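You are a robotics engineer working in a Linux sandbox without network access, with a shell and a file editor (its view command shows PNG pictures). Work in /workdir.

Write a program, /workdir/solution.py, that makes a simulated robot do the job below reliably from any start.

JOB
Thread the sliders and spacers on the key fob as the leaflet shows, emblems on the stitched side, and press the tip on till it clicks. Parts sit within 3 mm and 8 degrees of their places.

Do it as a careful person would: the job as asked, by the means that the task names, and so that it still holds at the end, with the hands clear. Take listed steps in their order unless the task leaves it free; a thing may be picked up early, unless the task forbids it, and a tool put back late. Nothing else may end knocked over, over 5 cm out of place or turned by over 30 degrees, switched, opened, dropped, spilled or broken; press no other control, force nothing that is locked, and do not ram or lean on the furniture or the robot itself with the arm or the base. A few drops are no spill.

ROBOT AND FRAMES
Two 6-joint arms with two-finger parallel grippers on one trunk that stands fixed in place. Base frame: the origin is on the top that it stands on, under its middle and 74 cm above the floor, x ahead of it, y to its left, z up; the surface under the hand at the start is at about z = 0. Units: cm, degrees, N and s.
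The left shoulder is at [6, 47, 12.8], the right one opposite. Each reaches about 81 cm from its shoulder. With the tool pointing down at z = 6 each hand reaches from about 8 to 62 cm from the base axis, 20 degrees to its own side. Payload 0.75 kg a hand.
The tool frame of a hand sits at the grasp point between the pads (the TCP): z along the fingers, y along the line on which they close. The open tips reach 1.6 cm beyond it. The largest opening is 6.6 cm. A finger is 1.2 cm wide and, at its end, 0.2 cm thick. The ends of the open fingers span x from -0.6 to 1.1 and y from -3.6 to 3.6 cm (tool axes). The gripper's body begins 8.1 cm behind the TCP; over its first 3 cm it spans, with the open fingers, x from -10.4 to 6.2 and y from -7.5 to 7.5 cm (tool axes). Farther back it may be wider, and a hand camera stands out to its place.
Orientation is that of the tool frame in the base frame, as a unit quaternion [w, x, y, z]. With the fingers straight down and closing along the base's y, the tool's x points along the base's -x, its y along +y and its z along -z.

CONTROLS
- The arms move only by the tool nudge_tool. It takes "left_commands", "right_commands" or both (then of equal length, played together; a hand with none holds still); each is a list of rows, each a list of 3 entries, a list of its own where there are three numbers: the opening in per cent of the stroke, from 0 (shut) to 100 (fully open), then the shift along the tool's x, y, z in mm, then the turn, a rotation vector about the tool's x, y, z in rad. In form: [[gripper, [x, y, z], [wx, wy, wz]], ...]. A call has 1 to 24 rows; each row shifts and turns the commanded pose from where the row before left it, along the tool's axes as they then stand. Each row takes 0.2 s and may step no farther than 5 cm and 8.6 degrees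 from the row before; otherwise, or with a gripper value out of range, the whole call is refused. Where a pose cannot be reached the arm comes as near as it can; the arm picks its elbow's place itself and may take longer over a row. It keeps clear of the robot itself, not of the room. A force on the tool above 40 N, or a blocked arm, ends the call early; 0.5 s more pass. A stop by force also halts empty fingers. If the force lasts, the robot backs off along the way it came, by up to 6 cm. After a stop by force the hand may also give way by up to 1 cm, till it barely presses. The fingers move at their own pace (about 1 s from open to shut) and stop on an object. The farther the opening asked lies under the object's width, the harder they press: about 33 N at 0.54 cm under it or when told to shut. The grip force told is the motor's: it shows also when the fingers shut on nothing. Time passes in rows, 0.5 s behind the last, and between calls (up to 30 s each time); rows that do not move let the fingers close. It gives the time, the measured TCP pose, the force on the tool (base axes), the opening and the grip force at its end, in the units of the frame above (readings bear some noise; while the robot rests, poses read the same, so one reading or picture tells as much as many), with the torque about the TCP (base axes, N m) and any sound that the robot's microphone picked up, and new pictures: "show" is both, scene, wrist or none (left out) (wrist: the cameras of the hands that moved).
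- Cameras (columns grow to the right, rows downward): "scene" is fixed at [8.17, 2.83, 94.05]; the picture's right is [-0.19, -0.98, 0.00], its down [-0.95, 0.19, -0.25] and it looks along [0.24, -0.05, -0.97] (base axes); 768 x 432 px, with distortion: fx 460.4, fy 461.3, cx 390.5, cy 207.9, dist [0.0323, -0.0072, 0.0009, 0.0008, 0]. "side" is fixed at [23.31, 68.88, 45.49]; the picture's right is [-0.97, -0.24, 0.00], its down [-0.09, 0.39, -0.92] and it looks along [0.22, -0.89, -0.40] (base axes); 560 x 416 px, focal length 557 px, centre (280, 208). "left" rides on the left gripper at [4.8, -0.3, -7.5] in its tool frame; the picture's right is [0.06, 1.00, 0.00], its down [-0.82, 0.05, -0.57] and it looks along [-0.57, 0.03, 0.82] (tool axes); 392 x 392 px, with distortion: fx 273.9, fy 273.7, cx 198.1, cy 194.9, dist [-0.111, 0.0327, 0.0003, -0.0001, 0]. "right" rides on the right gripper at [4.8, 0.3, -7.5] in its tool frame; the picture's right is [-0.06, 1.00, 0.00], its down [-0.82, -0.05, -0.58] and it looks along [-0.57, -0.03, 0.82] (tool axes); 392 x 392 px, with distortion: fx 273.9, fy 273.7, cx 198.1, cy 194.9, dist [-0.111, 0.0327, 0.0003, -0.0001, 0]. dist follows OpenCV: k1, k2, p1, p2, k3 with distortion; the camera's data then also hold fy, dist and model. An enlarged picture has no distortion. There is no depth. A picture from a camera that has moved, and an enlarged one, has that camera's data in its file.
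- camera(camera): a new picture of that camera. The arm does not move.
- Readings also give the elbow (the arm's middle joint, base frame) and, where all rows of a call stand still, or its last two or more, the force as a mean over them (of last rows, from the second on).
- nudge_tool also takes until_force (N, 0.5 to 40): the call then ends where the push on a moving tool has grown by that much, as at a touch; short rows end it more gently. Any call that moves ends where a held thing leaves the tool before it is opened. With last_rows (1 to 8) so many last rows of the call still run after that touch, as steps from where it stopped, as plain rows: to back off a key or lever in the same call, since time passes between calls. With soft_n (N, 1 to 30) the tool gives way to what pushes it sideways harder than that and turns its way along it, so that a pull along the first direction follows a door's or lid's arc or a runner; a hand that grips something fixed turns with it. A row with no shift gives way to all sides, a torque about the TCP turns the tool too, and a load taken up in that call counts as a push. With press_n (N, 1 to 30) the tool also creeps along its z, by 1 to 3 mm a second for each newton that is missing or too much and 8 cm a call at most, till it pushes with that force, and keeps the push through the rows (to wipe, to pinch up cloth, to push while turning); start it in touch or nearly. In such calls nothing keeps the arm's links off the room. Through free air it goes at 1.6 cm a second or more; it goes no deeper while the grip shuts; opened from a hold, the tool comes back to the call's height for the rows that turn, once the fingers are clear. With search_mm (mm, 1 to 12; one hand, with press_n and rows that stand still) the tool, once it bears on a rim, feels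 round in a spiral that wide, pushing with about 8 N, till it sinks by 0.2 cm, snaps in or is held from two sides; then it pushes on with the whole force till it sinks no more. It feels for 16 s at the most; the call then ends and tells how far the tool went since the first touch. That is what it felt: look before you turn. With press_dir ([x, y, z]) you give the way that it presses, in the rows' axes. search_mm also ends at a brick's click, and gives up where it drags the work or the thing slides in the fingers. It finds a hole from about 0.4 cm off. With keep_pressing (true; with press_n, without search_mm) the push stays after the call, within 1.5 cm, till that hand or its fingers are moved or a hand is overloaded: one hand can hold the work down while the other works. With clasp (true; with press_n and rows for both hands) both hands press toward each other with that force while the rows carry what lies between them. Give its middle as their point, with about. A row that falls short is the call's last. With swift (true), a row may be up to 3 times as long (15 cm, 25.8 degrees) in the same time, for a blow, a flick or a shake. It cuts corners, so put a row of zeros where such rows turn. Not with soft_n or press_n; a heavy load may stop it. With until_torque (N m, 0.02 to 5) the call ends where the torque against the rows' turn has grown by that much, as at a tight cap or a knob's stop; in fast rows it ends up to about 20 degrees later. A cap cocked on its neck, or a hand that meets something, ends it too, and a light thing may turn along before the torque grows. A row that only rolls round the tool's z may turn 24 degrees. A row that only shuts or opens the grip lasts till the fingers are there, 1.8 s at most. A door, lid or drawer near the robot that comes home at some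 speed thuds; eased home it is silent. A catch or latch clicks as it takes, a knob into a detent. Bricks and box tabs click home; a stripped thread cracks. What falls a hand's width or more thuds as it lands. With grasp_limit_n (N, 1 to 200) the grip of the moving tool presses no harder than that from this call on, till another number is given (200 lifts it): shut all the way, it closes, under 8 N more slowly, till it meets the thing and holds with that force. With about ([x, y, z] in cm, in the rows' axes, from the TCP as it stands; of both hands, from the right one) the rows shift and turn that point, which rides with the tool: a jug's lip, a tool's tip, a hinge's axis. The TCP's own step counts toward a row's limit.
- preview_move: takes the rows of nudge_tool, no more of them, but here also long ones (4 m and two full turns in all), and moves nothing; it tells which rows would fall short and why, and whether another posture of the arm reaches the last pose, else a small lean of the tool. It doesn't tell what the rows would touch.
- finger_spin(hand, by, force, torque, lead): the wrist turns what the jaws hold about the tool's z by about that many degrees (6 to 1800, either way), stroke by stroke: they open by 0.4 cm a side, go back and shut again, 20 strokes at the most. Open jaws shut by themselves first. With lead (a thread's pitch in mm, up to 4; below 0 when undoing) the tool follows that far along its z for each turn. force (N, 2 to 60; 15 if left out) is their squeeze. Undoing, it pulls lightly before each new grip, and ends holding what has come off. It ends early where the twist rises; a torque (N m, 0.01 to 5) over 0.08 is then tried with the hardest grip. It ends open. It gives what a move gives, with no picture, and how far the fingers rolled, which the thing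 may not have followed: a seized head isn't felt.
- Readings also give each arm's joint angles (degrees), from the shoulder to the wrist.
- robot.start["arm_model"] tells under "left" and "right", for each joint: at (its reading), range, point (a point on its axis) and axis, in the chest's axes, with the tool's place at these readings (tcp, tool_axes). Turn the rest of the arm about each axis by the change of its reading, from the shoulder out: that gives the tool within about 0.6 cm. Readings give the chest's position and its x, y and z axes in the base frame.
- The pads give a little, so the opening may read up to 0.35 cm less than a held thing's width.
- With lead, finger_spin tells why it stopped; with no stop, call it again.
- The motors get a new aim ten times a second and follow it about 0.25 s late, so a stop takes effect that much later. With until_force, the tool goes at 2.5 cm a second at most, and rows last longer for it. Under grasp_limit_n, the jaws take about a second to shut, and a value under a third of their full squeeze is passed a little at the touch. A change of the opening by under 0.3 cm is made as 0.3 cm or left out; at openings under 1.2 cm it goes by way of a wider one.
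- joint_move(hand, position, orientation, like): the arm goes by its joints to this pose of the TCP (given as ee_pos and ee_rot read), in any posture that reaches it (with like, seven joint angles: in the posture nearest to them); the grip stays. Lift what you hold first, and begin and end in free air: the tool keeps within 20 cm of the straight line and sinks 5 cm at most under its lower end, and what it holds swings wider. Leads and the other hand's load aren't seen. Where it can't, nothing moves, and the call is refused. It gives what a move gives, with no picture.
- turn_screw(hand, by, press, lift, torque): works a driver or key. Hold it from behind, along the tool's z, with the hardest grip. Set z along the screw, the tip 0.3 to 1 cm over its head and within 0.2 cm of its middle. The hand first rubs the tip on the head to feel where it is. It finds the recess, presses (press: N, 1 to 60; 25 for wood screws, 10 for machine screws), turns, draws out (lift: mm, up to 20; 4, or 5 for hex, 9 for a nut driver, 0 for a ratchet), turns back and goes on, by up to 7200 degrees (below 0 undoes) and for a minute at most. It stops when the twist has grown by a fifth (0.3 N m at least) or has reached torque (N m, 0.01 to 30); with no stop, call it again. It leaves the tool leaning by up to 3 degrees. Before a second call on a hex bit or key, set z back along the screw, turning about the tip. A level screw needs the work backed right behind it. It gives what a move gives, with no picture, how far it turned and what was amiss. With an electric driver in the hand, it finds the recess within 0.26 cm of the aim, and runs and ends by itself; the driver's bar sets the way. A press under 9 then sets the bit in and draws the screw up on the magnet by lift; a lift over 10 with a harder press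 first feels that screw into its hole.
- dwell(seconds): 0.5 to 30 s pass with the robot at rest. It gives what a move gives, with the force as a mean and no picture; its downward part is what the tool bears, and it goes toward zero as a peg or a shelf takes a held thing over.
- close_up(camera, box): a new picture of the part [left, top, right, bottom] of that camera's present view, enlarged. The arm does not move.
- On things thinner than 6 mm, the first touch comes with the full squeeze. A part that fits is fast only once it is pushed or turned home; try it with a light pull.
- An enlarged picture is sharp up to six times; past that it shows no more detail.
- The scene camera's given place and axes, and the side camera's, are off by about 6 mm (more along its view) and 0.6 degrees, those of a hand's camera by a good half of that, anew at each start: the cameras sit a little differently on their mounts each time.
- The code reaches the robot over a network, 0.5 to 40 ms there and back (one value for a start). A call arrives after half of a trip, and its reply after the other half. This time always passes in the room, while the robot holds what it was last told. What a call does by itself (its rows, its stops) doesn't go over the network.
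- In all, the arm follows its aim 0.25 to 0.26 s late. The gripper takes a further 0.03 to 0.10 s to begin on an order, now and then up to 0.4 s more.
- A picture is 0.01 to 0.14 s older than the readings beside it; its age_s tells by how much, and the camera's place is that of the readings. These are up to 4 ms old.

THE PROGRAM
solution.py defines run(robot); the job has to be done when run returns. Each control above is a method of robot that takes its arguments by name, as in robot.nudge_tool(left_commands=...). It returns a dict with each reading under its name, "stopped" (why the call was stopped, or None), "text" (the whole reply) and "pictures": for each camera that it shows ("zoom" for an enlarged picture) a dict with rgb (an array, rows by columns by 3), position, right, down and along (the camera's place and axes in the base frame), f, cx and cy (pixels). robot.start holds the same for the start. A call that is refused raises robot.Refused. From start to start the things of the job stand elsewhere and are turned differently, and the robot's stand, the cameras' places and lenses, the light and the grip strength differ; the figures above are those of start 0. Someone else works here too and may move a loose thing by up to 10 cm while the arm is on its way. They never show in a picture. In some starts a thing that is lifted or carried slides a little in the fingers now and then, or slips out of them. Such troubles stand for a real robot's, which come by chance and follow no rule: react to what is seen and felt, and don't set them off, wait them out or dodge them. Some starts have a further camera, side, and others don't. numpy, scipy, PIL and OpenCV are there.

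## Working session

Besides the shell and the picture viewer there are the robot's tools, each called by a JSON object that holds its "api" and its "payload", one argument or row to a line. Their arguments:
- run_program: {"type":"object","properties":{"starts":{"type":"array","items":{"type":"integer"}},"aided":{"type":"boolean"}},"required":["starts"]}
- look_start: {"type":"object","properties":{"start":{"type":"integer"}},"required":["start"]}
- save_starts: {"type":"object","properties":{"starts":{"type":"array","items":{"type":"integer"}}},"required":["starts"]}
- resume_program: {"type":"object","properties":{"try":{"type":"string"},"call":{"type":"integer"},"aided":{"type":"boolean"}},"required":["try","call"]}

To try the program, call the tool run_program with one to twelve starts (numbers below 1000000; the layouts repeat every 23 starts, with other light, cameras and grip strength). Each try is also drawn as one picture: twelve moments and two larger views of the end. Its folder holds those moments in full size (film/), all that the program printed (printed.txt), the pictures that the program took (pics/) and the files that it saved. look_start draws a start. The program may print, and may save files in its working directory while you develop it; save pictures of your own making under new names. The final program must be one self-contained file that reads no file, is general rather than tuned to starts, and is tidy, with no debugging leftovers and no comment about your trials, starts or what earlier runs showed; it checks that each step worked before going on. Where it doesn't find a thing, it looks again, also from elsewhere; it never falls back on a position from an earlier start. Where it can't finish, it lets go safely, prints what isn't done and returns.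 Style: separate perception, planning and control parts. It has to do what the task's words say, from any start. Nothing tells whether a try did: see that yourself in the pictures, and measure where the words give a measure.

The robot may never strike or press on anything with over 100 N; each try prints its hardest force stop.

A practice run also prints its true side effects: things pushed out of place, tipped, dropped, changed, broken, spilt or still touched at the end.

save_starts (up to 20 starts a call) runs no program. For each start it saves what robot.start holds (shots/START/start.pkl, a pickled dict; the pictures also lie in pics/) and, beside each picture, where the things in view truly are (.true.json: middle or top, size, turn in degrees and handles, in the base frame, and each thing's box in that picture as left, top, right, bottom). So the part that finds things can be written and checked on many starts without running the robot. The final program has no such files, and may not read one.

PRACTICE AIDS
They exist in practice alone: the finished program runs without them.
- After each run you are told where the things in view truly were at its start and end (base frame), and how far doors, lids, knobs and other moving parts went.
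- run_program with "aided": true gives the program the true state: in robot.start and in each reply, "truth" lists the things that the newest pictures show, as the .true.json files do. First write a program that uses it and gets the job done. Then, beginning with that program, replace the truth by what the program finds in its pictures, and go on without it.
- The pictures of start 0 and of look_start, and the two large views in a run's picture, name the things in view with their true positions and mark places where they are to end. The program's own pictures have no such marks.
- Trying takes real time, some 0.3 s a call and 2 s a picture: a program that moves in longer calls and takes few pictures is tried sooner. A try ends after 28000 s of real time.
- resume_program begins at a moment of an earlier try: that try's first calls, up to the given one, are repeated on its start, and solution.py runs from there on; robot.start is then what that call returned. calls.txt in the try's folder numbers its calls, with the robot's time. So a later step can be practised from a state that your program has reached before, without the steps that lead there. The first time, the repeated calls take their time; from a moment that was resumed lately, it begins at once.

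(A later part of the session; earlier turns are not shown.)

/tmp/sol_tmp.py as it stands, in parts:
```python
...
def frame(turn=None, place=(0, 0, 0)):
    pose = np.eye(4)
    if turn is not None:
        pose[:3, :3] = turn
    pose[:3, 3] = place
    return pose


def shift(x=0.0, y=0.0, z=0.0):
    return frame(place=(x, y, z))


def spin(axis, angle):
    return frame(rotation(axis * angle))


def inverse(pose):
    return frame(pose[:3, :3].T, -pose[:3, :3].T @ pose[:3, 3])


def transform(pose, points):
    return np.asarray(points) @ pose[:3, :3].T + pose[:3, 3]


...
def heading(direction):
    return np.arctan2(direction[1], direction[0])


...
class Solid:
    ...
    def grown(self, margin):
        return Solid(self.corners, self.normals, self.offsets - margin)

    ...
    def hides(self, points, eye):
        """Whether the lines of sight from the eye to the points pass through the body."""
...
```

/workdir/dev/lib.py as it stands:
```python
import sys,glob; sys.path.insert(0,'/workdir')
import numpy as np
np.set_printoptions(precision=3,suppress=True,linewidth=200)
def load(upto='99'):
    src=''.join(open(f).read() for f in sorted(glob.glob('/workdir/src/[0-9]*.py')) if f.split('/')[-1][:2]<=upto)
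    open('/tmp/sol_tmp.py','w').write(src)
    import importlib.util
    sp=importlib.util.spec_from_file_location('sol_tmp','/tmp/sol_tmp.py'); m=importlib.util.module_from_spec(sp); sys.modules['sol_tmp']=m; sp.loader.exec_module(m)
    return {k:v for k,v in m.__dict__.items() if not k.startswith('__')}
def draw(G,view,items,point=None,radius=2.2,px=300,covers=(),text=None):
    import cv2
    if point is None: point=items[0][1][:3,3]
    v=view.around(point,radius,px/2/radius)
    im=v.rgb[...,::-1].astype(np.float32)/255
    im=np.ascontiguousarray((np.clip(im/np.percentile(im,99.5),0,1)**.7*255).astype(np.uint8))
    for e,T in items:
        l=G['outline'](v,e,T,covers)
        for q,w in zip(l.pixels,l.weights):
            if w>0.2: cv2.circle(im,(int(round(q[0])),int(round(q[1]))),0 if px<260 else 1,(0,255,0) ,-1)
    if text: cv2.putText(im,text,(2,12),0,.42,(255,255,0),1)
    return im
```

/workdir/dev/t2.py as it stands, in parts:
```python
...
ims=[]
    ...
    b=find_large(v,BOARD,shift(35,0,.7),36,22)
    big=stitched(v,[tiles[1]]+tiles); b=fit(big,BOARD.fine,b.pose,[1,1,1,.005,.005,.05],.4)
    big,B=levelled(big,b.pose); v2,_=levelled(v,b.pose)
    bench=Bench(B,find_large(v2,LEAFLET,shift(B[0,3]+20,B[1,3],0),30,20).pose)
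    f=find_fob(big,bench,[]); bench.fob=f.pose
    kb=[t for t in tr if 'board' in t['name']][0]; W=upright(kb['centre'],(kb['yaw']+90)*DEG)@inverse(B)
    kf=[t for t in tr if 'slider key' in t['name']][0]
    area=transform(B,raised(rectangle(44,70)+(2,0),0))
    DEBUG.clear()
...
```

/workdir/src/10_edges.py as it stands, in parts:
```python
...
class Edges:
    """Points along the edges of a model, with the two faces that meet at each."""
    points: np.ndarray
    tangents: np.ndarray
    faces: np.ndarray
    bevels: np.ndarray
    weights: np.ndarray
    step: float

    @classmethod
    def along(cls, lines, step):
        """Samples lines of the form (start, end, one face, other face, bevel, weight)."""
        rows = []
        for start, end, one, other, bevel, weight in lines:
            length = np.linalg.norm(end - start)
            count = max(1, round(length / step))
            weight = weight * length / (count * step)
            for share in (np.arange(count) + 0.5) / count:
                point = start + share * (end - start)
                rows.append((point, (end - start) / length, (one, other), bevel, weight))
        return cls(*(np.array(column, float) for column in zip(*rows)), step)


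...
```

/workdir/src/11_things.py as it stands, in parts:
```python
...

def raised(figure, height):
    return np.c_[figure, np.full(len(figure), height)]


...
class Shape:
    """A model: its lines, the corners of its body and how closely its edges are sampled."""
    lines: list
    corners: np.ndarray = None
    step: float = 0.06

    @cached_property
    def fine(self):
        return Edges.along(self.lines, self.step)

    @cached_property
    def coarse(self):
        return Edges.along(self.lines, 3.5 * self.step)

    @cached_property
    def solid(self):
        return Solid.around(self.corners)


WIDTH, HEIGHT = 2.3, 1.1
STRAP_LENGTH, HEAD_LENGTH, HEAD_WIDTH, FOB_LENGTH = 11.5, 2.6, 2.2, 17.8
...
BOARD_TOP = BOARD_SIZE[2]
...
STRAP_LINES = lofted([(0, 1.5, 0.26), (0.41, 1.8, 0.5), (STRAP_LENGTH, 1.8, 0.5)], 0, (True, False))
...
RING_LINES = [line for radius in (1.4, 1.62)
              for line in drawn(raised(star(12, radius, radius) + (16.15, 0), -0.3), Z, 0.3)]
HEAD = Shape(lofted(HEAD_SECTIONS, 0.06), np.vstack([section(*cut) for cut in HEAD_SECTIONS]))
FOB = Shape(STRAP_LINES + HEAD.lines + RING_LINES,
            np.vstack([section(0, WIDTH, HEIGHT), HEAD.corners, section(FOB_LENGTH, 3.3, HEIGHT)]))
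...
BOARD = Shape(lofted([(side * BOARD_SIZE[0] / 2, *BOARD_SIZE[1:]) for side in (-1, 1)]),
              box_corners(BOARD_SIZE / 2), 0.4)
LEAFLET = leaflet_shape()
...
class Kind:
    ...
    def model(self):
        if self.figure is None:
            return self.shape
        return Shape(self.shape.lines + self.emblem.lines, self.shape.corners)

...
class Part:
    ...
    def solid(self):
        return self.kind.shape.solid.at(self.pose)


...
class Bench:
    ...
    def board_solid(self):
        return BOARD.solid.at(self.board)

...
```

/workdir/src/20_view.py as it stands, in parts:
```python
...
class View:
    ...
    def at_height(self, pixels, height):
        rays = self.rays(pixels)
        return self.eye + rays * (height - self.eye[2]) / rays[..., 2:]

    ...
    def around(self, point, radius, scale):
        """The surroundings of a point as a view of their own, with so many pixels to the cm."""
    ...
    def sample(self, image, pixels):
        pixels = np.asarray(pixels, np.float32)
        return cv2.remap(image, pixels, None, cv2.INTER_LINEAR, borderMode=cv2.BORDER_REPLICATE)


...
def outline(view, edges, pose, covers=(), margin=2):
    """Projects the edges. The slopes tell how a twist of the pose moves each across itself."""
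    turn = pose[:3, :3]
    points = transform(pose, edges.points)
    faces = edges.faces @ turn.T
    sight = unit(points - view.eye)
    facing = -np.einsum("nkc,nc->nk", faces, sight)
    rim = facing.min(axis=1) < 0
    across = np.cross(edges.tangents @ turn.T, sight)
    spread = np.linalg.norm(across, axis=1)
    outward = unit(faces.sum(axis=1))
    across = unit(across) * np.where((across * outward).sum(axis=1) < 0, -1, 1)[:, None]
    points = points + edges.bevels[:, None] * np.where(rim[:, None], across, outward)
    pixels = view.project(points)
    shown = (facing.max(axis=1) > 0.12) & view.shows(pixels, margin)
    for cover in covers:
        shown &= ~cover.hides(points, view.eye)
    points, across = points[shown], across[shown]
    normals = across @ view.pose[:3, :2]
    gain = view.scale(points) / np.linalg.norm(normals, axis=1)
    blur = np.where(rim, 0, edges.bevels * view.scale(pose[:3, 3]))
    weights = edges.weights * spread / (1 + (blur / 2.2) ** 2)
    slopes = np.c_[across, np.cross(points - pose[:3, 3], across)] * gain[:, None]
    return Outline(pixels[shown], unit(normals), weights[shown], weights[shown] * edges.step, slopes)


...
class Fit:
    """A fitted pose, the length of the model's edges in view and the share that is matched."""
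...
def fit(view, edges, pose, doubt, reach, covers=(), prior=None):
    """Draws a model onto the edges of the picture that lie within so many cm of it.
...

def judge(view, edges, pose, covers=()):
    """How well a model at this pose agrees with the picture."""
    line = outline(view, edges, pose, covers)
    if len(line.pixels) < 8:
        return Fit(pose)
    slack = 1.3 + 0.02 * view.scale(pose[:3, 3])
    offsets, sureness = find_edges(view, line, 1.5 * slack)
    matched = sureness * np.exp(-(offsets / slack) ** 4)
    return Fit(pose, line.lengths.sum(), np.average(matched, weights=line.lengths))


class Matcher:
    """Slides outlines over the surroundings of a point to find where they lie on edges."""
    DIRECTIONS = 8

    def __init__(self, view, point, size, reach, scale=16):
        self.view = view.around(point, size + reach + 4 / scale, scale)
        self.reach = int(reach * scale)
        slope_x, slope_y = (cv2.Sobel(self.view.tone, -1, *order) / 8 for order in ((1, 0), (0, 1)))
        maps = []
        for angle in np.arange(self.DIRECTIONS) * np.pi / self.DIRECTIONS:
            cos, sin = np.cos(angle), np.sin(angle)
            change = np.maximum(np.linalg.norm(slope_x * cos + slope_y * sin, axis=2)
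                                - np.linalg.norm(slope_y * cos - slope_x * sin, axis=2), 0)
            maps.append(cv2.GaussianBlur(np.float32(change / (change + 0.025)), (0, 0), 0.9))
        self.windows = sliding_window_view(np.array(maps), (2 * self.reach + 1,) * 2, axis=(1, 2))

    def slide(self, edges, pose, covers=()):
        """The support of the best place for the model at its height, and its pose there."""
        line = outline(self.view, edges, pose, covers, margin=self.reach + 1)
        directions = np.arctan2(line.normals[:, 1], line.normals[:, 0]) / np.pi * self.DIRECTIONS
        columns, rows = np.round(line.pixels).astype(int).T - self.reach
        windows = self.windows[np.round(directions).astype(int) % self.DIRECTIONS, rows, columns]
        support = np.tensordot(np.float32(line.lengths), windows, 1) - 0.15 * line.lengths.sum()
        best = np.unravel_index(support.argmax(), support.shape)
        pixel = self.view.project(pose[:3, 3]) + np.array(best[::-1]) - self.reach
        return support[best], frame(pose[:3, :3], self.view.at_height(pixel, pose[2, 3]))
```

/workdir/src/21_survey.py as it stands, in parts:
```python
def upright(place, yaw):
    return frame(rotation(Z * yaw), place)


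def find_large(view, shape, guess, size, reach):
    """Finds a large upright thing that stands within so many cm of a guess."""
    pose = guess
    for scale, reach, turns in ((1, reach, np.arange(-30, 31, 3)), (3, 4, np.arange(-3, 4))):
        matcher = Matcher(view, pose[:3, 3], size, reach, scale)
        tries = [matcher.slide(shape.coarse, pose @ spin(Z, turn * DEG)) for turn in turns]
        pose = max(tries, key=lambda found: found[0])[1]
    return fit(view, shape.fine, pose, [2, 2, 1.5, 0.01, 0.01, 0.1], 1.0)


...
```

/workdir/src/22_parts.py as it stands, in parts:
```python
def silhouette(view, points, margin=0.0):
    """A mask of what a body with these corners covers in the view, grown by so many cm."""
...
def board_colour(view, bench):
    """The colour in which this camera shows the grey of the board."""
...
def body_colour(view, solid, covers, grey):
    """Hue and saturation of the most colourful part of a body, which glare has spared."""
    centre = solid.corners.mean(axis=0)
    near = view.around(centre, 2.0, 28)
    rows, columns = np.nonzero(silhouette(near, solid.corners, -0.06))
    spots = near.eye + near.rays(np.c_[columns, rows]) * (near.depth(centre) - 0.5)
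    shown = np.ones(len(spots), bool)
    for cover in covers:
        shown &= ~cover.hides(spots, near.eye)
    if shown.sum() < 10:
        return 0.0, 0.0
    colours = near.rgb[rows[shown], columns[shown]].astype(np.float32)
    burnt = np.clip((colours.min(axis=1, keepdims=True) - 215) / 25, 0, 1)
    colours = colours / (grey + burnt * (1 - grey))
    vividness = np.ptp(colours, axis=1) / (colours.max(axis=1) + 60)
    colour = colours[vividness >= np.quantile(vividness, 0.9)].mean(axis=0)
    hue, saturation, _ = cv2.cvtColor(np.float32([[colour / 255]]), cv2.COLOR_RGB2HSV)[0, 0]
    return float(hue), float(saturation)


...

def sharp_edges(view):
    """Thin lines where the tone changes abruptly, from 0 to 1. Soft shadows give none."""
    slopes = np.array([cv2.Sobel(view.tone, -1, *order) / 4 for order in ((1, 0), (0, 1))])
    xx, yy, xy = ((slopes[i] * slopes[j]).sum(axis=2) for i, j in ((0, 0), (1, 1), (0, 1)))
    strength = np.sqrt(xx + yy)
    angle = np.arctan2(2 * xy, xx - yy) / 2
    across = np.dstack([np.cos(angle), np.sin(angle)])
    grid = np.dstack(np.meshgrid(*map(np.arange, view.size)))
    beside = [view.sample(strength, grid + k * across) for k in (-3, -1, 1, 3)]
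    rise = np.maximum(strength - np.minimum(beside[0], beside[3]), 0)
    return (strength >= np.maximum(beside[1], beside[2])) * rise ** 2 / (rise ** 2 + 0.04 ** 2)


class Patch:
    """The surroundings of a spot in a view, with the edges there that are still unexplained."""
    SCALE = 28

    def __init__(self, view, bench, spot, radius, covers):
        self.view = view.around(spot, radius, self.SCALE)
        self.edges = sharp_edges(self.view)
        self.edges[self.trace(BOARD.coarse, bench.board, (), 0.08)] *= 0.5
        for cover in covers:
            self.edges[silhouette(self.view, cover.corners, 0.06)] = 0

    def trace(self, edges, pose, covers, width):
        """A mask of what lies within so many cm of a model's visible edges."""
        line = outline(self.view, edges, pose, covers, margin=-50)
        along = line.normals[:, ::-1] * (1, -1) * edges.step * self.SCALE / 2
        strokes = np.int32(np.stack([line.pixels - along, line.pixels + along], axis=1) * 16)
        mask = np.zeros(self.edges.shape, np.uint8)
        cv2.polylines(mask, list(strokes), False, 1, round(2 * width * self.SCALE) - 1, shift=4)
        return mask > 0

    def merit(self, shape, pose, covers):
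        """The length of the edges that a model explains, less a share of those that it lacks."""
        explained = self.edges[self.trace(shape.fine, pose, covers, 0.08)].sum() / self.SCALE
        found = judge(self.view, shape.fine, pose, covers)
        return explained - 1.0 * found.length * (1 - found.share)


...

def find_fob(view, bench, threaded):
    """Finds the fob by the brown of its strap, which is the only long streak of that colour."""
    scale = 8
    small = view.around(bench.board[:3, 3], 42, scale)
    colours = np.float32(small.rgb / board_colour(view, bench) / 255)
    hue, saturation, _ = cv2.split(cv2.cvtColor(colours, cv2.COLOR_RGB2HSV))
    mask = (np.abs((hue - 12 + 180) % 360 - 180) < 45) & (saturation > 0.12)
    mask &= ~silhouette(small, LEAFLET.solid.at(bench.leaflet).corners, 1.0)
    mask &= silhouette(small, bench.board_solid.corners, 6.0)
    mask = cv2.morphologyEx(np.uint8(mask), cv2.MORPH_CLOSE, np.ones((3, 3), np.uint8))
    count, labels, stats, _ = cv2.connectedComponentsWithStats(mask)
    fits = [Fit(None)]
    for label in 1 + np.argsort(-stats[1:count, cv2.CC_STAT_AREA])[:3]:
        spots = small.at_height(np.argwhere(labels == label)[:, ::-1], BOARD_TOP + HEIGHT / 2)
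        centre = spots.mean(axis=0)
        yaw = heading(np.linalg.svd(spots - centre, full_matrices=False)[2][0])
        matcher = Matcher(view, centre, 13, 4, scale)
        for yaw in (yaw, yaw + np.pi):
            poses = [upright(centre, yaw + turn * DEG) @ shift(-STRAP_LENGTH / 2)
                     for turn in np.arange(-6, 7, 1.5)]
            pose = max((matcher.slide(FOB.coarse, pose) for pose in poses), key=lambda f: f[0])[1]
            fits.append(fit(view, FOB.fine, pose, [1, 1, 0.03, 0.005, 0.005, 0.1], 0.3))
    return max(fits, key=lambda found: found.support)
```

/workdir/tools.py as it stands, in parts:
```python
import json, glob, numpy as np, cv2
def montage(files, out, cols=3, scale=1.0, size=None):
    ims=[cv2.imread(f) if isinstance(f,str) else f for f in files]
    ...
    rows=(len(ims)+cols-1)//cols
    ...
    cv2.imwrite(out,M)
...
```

View /workdir/v/a.png

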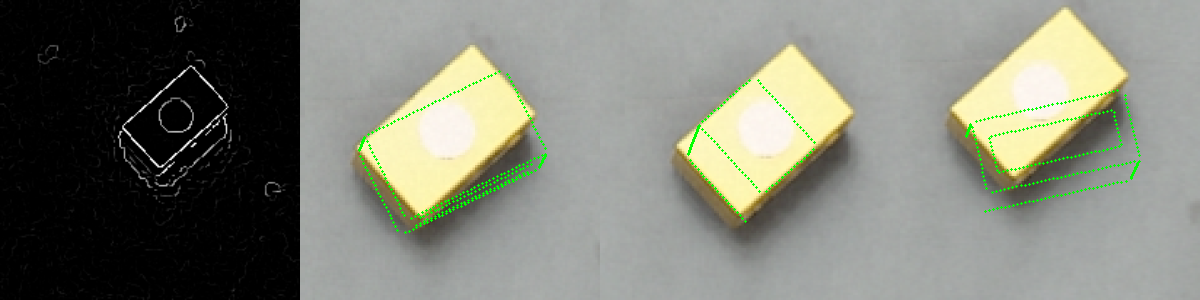

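```bash
cd /workdir && python - <<'EOF'
s=open('src/22_parts.py').read()
a=s.index('def sharp_edges'); b=s.index('class Patch')
s=s[:a]+s[b:]
s=s.replace("self.edges = sharp_edges(self.view)","self.edges, _ = sharp_edges(self.view)")
open('src/22_parts.py','w').write(s)
s=open('src/20_view.py').read()
s=s.replace('''    weights = edges.weights * spread / (1 + (blur / 2.2) ** 2)
''','''    breadth = np.where(rim, 1, np.clip(facing.min(axis=1) / 0.5, 0.4, 1))
    breadth *= np.where(np.ptp(facing, axis=1) < 1e-6, breadth, 1)
    weights = edges.weights * spread * breadth / (1 + (blur / 2.2) ** 2)
''')
a=s.index('class Matcher'); b=s.index('    def slide')
s=s[:a]+'''def sharp_edges(view):
    """Thin lines, from 0 to 1, where the tone changes abruptly, and the angle across them."""
    slopes = np.array([cv2.Sobel(view.tone, -1, *order) / 4 for order in ((1, 0), (0, 1))])
    xx, yy, xy = ((slopes[i] * slopes[j]).sum(axis=2) for i, j in ((0, 0), (1, 1), (0, 1)))
    strength = np.sqrt(xx + yy)
    angle = np.arctan2(2 * xy, xx - yy) / 2
    across = np.dstack([np.cos(angle), np.sin(angle)])
    grid = np.dstack(np.meshgrid(*map(np.arange, view.size)))
    beside = [view.sample(strength, grid + k * across) for k in (-3, -1, 1, 3)]
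    rise = np.maximum(strength - np.minimum(beside[0], beside[3]), 0)
    return (strength >= np.maximum(beside[1], beside[2])) * rise ** 2 / (rise ** 2 + 0.04 ** 2), angle


class Matcher:
    """Slides outlines over the surroundings of a point to find where they lie on edges."""
    DIRECTIONS = 12

    def __init__(self, view, point, size, reach, scale=18):
        self.view = view.around(point, size + reach + 4 / scale, scale)
        self.reach = int(reach * scale)
        edges, angles = sharp_edges(self.view)
        maps = [2.7 * cv2.GaussianBlur(edges * np.cos(angles - np.float32(angle)) ** 12, (0, 0), 1.1)
                for angle in np.arange(self.DIRECTIONS) * np.pi / self.DIRECTIONS]
        self.windows = sliding_window_view(np.array(maps), (2 * self.reach + 1,) * 2, axis=(1, 2))

'''+s[b:]
open('src/20_view.py','w').write(s)
EOF
export OMP_NUM_THREADS=1; time python dev/t2.py | cut -c1-150; python dev/t1.py | cut -c1-100
```

```text
== 23 fob 0.72 17 10 8.8 s; min peak 0.095 min merit 7.4 unsided ['whi', 'gre'] extra [0.4, -0.2, -5.0, 0.1, -1.2, -0.1, -0.5]
    brass spacer [ 0. -0. -0.] h 0.8 [0.0, 0.8] {'bra': 9.7, 'yel': 10.0}
== 2 fob 0.88 14 10 7.0 s; min peak 0.082 min merit 5.9 unsided ['whi'] extra [-3.3, -6.1, -3.4, -3.5]
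== 4 fob 0.9 19 10 10.2 s; min peak 0.085 min merit 6.5 unsided ['whi', 'red'] extra [-2.8, -1.1, -1.0, -0.2, -0.0, -2.8, -2.4, -0.0, -1.0]
BAD brass spacer [-0.3  0.  -0.1] h 1.1 [1.4, 2.5] {'bra': 10.2, 'red': -2.9, 'yel': 4.9}
BAD green slider [-0.3  0.  -0. ] h 1.1 [1.4, 2.5] {'gre': 16.2}
BAD silver tip [-0.4  0.1 -0.1] h 1.1 [1.4, 2.5] {'bra': 1.7, 'whi': 6.2, 'red': 2.0, 'yel': 2.0, 'sil': 15.7}
== 5 fob 0.68 12 10 6.3 s; min peak 0.097 min merit 6.5 unsided ['whi', 'gre'] extra [-1.9, -1.9]
    brass spacer [ 0.  -0.1 -0. ] h 0.8 [0.0, 0.8] {'bra': 12.0, 'yel': 12.0}
    brass spacer [-0.   0.  -0.1] h 1.1 [0.0, 1.1] {'bra': 7.0, 'whi': -6.9, 'yel': 6.0, 'gre': -6.4}
== 6 fob 0.64 15 10 7.2 s; min peak 0.101 min merit 6.0 unsided ['yel'] extra [-4.2, -6.4, -4.2, -0.0, -2.0]
    yellow slider [-0.1  0.   0.1] h 1.6 [0.0, 1.4] {'bra': 9.8, 'yel': 9.4}
== 9 fob 0.61 14 10 7.2 s; min peak 0.1 min merit 7.0 unsided ['whi'] extra [7.7, -3.1, -1.4, -4.3]
    brass spacer [ 0.1 -0.1 -0. ] h 0.8 [0.0, 0.8] {'bra': 10.1, 'yel': 10.1}
== 13 fob 0.93 20 10 10.5 s; min peak 0.092 min merit 7.0 unsided [] extra [-1.8, -3.6, 4.7, -1.8, -2.7, -3.0, -1.0, -0.8, -0.6, 0.0]
BAD brass spacer [-0.3 -0.  -0. ] h 1.1 [1.4, 2.5] {'bra': 12.0, 'whi': -2.2, 'yel': 7.3, 'sil': -2.9}
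BAD green slider [-0.3  0.  -0. ] h 1.1 [1.4, 2.5] {'gre': 14.6}
BAD silver tip [-0.4  0.  -0.1] h 1.1 [1.4, 2.5] {'bra': 5.5, 'whi': 9.7, 'red': -1.6, 'yel': 4.9, 'sil': 18.3}
== 15 fob 0.69 20 10 9.1 s; min peak 0.12 min merit 7.0 unsided ['whi', 'gre'] extra [0.0, -3.4, -1.5, 0.2, -0.9, -0.0, -0.1, -0.0, -0.6, -0.2]
== 18 fob 0.89 13 10 7.1 s; min peak 0.079 min merit 9.2 unsided [] extra [-3.2, -5.6, -5.2]
    brass spacer [ 0.1 -0.1  0. ] h 0.8 [0.0, 0.8] {'bra': 10.5, 'yel': 10.6}
BAD yellow slider [ 0.1 -0.3 -0. ] h 1.1 [1.4, 2.5] {'bra': 5.8, 'whi': -7.2, 'yel': 14.4, 'gre': -3.9, 'sil': -13.4}
BAD brass spacer [-0.3 -0.  -0.1] h 1.1 [1.4, 2.5] {'bra': 9.2, 'yel': 5.2}
BAD green slider [-0.4 -0.  -0. ] h 1.1 [1.4, 2.5] {'gre': 14.3}
BAD silver tip [-0.2 -0.4 -0.1] h 1.1 [1.4, 2.5] {'bra': 2.3, 'whi': 6.4, 'red': 1.7, 'yel': 1.7, 'sil': 13.7}
== 19 fob 0.92 19 10 10.7 s; min peak 0.101 min merit 6.9 unsided ['whi'] extra [-1.0, -4.7, -3.6, -0.1, -0.5, 0.1, 0.0, -3.9, -0.1]
== 8 fob 0.9 15 10 7.8 s; min peak 0.084 min merit 7.6 unsided [] extra [-3.8, -4.7, 0.4, -3.0, -3.6]
BAD brass spacer [ 0.1 -0.3 -0. ] h 1.1 [1.4, 2.5] {'bra': 10.3, 'whi': -8.4, 'yel': 6.2, 'gre': -4.9, 'sil': -12.8}
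BAD brass spacer [-0.1 -0.3 -0. ] h 1.1 [1.4, 2.5] {'blu': -7.5, 'bra': 9.9, 'whi': -2.8, 'yel': 6.1}
BAD yellow slider [-0.1 -0.4 -0. ] h 1.1 [1.4, 2.5] {'bra': 6.0, 'yel': 13.6}
BAD silver tip [-0.3 -0.2 -0.1] h 1.1 [1.4, 2.5] {'bra': 6.7, 'whi': 7.7, 'red': 1.6, 'yel': 5.7, 'sil': 14.3}
== 17 fob 0.91 17 10 10.0 s; min peak 0.097 min merit 7.7 unsided [] extra [-5.8, -5.4, -0.4, -0.3, -3.3, -0.1, -6.8]
23 0.99 [-0.3 -0.5  1.8] -0.5 leaf 1.0 85 [-0.2 -0.7  0.3] -0.7 9 4.5 0.16
2 0.99 [-0.5  0.1  0.5] 0.3 leaf 0.99 78 [-0.5  0.2  0.3] 0.3 10 4.4 0.14
4 0.88 [0.9 0.7 0.2] -0.4 leaf 1.0 86 [0.7 0.5 1.1] -0.4 15 6.1 0.16
5 0.99 [-0.5  0.7 -0.9] -0.4 leaf 1.0 68 [-0.5  0.5  0. ] -0.7 14 6.0 0.15
6 0.98 [-0.8 -0.5 -0.3] -0.3 leaf 0.99 61 [-0.8 -0.5  0.2] -0.6 9 4.8 0.14
9 0.99 [ 1.2 -0.3 -0.6] 0.5 leaf 1.0 61 [ 1.2 -0.3  0.2] 0.4 11 5.5 0.15
13 0.94 [-0.8 -0.9 -0.3] -0.8 leaf 0.9 86 [-1.2 -1.1  1.3] -0.4 9 4.4 0.14
15 0.99 [ 0.6 -0.8  2.2] 0.4 leaf 1.0 71 [ 0.6 -0.6  0.1] 0.1 10 4.3 0.14
18 0.82 [-0.1 -1.  -0.4] -0.5 leaf 1.0 91 [-0.4 -1.   1.2] -0.4 12 5.9 0.16
19 0.96 [-1.  -0.6 -0. ] -0.1 leaf 0.99 85 [-1.2 -0.8  0.9] -0.2 10 4.8 0.14
8 0.92 [0.5 1.5 0.9] 0.5 leaf 1.0 73 [0.3 1.3 1. ] 0.4 14 6.1 0.16
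17 0.94 [ 0.2 -0.5  1. ] -0.1 leaf 1.0 81 [-0.  -0.6  0.9] 0.2 11 5.4 0.14
real	1m42.481s
user	1m43.979s
sys	0m0.446s
```

```bash
cd /workdir && python - <<'EOF'
s=open('dev/t2.py').read()
a=s.index("    area=transform")
s=s[:a]+'''    print(s,round(b.share,2),round(f.share,2),(transform(W@f.pose,(8.9,0,0))-kf['centre']).round(2))
    ims.append(draw(G,big,[(FOB.coarse,f.pose)],transform(f.pose,(9,0,0)),10,400) if s in(9,6,5) else draw(G,big,[(BOARD.fine,B)],transform(B,(-14,-29,0)),5,400))
montage(ims,'v/a.png',3)
'''
open('dev/t3.py','w').write(s)
EOF
python dev/t3.py 9 6 5 4 13 18
```

```text
9 0.97 0.61 [ 0.01 -3.32 -0.06]
6 0.96 0.64 [ 0.28  0.04 -0.04]
5 0.97 0.68 [ 0.23 -0.02 -0.1 ]
4 0.74 0.9 [-0.34  0.08  0.07]
13 0.77 0.93 [-0.31  0.01 -0.04]
18 0.81 0.89 [-0.29 -0.28  0.08]
```

View /workdir/v/a.png

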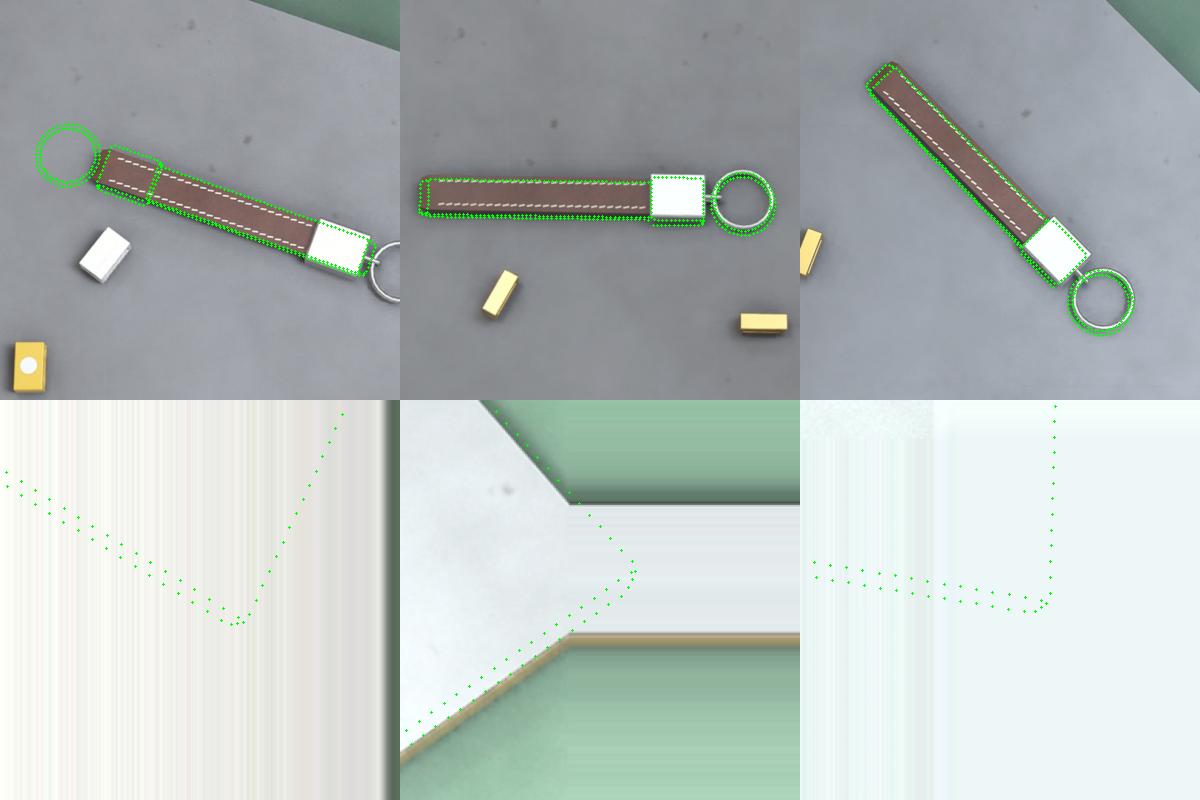

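```bash
cd /workdir && python - <<'EOF'
s=open('src/20_view.py').read()
s=s.replace('''def judge(view''','''def best_fit(view, edges, poses, doubt, reach, covers=()):
    """The best of the fits that begin at these poses."""
    fits = [fit(view, edges, pose, doubt, reach, covers) for pose in poses]
    return max(fits, key=lambda found: found.support)


def jogged(pose, *ways):
    """The pose shifted by all combinations of minus one, zero or one times these vectors."""
    return [pose @ shift(*np.dot(signs, ways))
            for signs in itertools.product((0, -1, 1), repeat=len(ways))]


def judge(view''')
open('src/20_view.py','w').write(s)
s=open('src/21_survey.py').read()
s=s.replace('''    return fit(view, shape.fine, pose, [2, 2, 1.5, 0.01, 0.01, 0.1], 1.0)
''','''    return best_fit(view, shape.fine, jogged(pose, 0.6 * X, 0.6 * Y), [2, 2, 1.5, 0.01, 0.01, 0.1], 0.8)


def refit_board(view, board):
    return best_fit(view, BOARD.fine, jogged(board, 0.3 * X, 0.3 * Y, 1.0 * Z),
                    [1, 1, 1, 0.007, 0.007, 0.05], 0.25)
''')
open('src/21_survey.py','w').write(s)
s=open('src/22_parts.py').read()
a=s.index('def find_fob')
s=s[:a]+'''def strap_guesses(view, bench):
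    """Where the fob may lie, by the largest streaks of brown, as poses of the strap's middle."""
    small = view.around(bench.board[:3, 3], 42, 8)
    colours = np.float32(small.rgb / board_colour(view, bench) / 255)
    hue, saturation, _ = cv2.split(cv2.cvtColor(colours, cv2.COLOR_RGB2HSV))
    mask = (np.abs((hue - 12 + 180) % 360 - 180) < 45) & (saturation > 0.12)
    mask &= ~silhouette(small, LEAFLET.solid.at(bench.leaflet).corners, 1.0)
    mask &= silhouette(small, bench.board_solid.corners, 6.0)
    mask = cv2.morphologyEx(np.uint8(mask), cv2.MORPH_CLOSE, np.ones((3, 3), np.uint8))
    _, labels, stats, _ = cv2.connectedComponentsWithStats(mask)
    guesses = []
    for label in 1 + np.argsort(-stats[1:, cv2.CC_STAT_AREA])[:2]:
        spots = small.at_height(np.argwhere(labels == label)[:, ::-1], BOARD_TOP + HEIGHT / 2)
        centre = spots.mean(axis=0)
        yaw = heading(np.linalg.svd(spots - centre, full_matrices=False)[2][0])
        guesses += [upright(centre, yaw), upright(centre, yaw + np.pi)]
    return guesses


def find_fob(view, bench):
    """Finds the fob, with what has been threaded on it, lying on the board."""
    shape = bench.fob_shape()
    middle = shift(STRAP_LENGTH / 2)
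    searches = [(guess, 6, 4) for guess in strap_guesses(view, bench)]
    if bench.fob is not None:
        searches.append((upright((*(bench.fob @ middle)[:2, 3], BOARD_TOP + HEIGHT / 2),
                                 heading(bench.fob[:3, 0])), 45, 11))
    fits = [Fit(None)]
    for guess, turn, reach in searches:
        matcher = Matcher(view, guess[:3, 3], 13, reach, 8)
        tries = [matcher.slide(shape.coarse, guess @ spin(Z, angle * DEG) @ inverse(middle))
                 for angle in np.arange(-turn, turn + 1, 1.5)]
        pose = max(tries, key=lambda found: found[0])[1]
        fits.append(best_fit(view, shape.fine, jogged(pose, 0.3 * X, 0.25 * Y),
                             [1, 1, 0.03, 0.005, 0.005, 0.1], 0.2))
    return max(fits, key=lambda found: found.support)
'''
open('src/22_parts.py','w').write(s)
s=open('src/11_things.py').read()
s+='''
    def fob_shape(self):
        """The fob with the parts on it, which have their poses in the fob's frame."""
        lines = STRAP_LINES + HEAD.lines + RING_LINES
        for part in self.threaded:
            lines = lines + moved(part.kind.model.lines, part.pose)
        return Shape(lines, FOB.corners, inside=[part.solid.grown(-0.1) for part in self.threaded])
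'''
s=s.replace('''    step: float = 0.06

    @cached_property
    def fine(self):
        return Edges.along(self.lines, self.step)

    @cached_property
    def coarse(self):
        return Edges.along(self.lines, 3.5 * self.step)
''','''    step: float = 0.06
    inside: list = ()

    @cached_property
    def fine(self):
        return Edges.along(self.lines, self.step, self.inside)

    @cached_property
    def coarse(self):
        return Edges.along(self.lines, 3.5 * self.step, self.inside)
''')
s=s.replace('''    """A model: its lines, the corners of its body and how closely its edges are sampled."""''','''    """A model: its lines, the corners of its body, how closely its edges are sampled, and the
    solids within it that hide some of them."""''')
s=s.replace('''def raised(''','''def moved(lines, pose):
    turn = pose[:3, :3]
    return [(transform(pose, start), transform(pose, end), turn @ one, turn @ other, bevel, weight)
            for start, end, one, other, bevel, weight in lines]


def raised(''')
open('src/11_things.py','w').write(s)
s=open('src/10_edges.py').read()
s=s.replace("    step: float\n","    step: float\n    inside: list = ()\n").replace("def along(cls, lines, step):","def along(cls, lines, step, inside=()):").replace("zip(*rows)), step)","zip(*rows)), step, inside)")
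open('src/10_edges.py','w').write(s)
s=open('src/20_view.py').read()
s=s.replace("    for cover in covers:\n        shown &= ~cover.hides(points, view.eye)","    for cover in (*covers, *(solid.at(pose) for solid in edges.inside)):\n        shown[shown] = ~cover.hides(points[shown], view.eye)")
open('src/20_view.py','w').write(s)
for f in('dev/t2.py','dev/t3.py'):
    s=open(f).read().replace("b=fit(big,BOARD.fine,b.pose,[1,1,1,.005,.005,.05],.4)","b=refit_board(big,b.pose)").replace("find_fob(big,bench,[])","find_fob(big,bench)"); open(f,'w').write(s)
EOF
time python dev/t3.py
```

```text
23 0.96 0.71 [-0.17 -0.02 -0.  ]
2 0.97 0.88 [-0.   -0.03 -0.03]
4 0.89 0.89 [-0.06  0.05 -0.04]
5 0.97 0.92 [ 0.01 -0.01 -0.06]
6 0.96 0.7 [0.11 0.06 0.12]
9 0.97 0.86 [-0.08 -0.06 -0.13]
13 0.95 0.93 [-0.01 -0.02 -0.07]
15 0.98 0.86 [-0.02  0.   -0.02]
18 0.84 0.89 [-0.02  0.04 -0.06]
19 0.85 0.92 [-0.01  0.11 -0.07]
8 0.82 0.9 [-0.07 -0.2  -0.07]
17 0.86 0.91 [-0.01  0.15  0.02]
real	0m21.939s
user	0m28.454s
sys	0m0.531s
```

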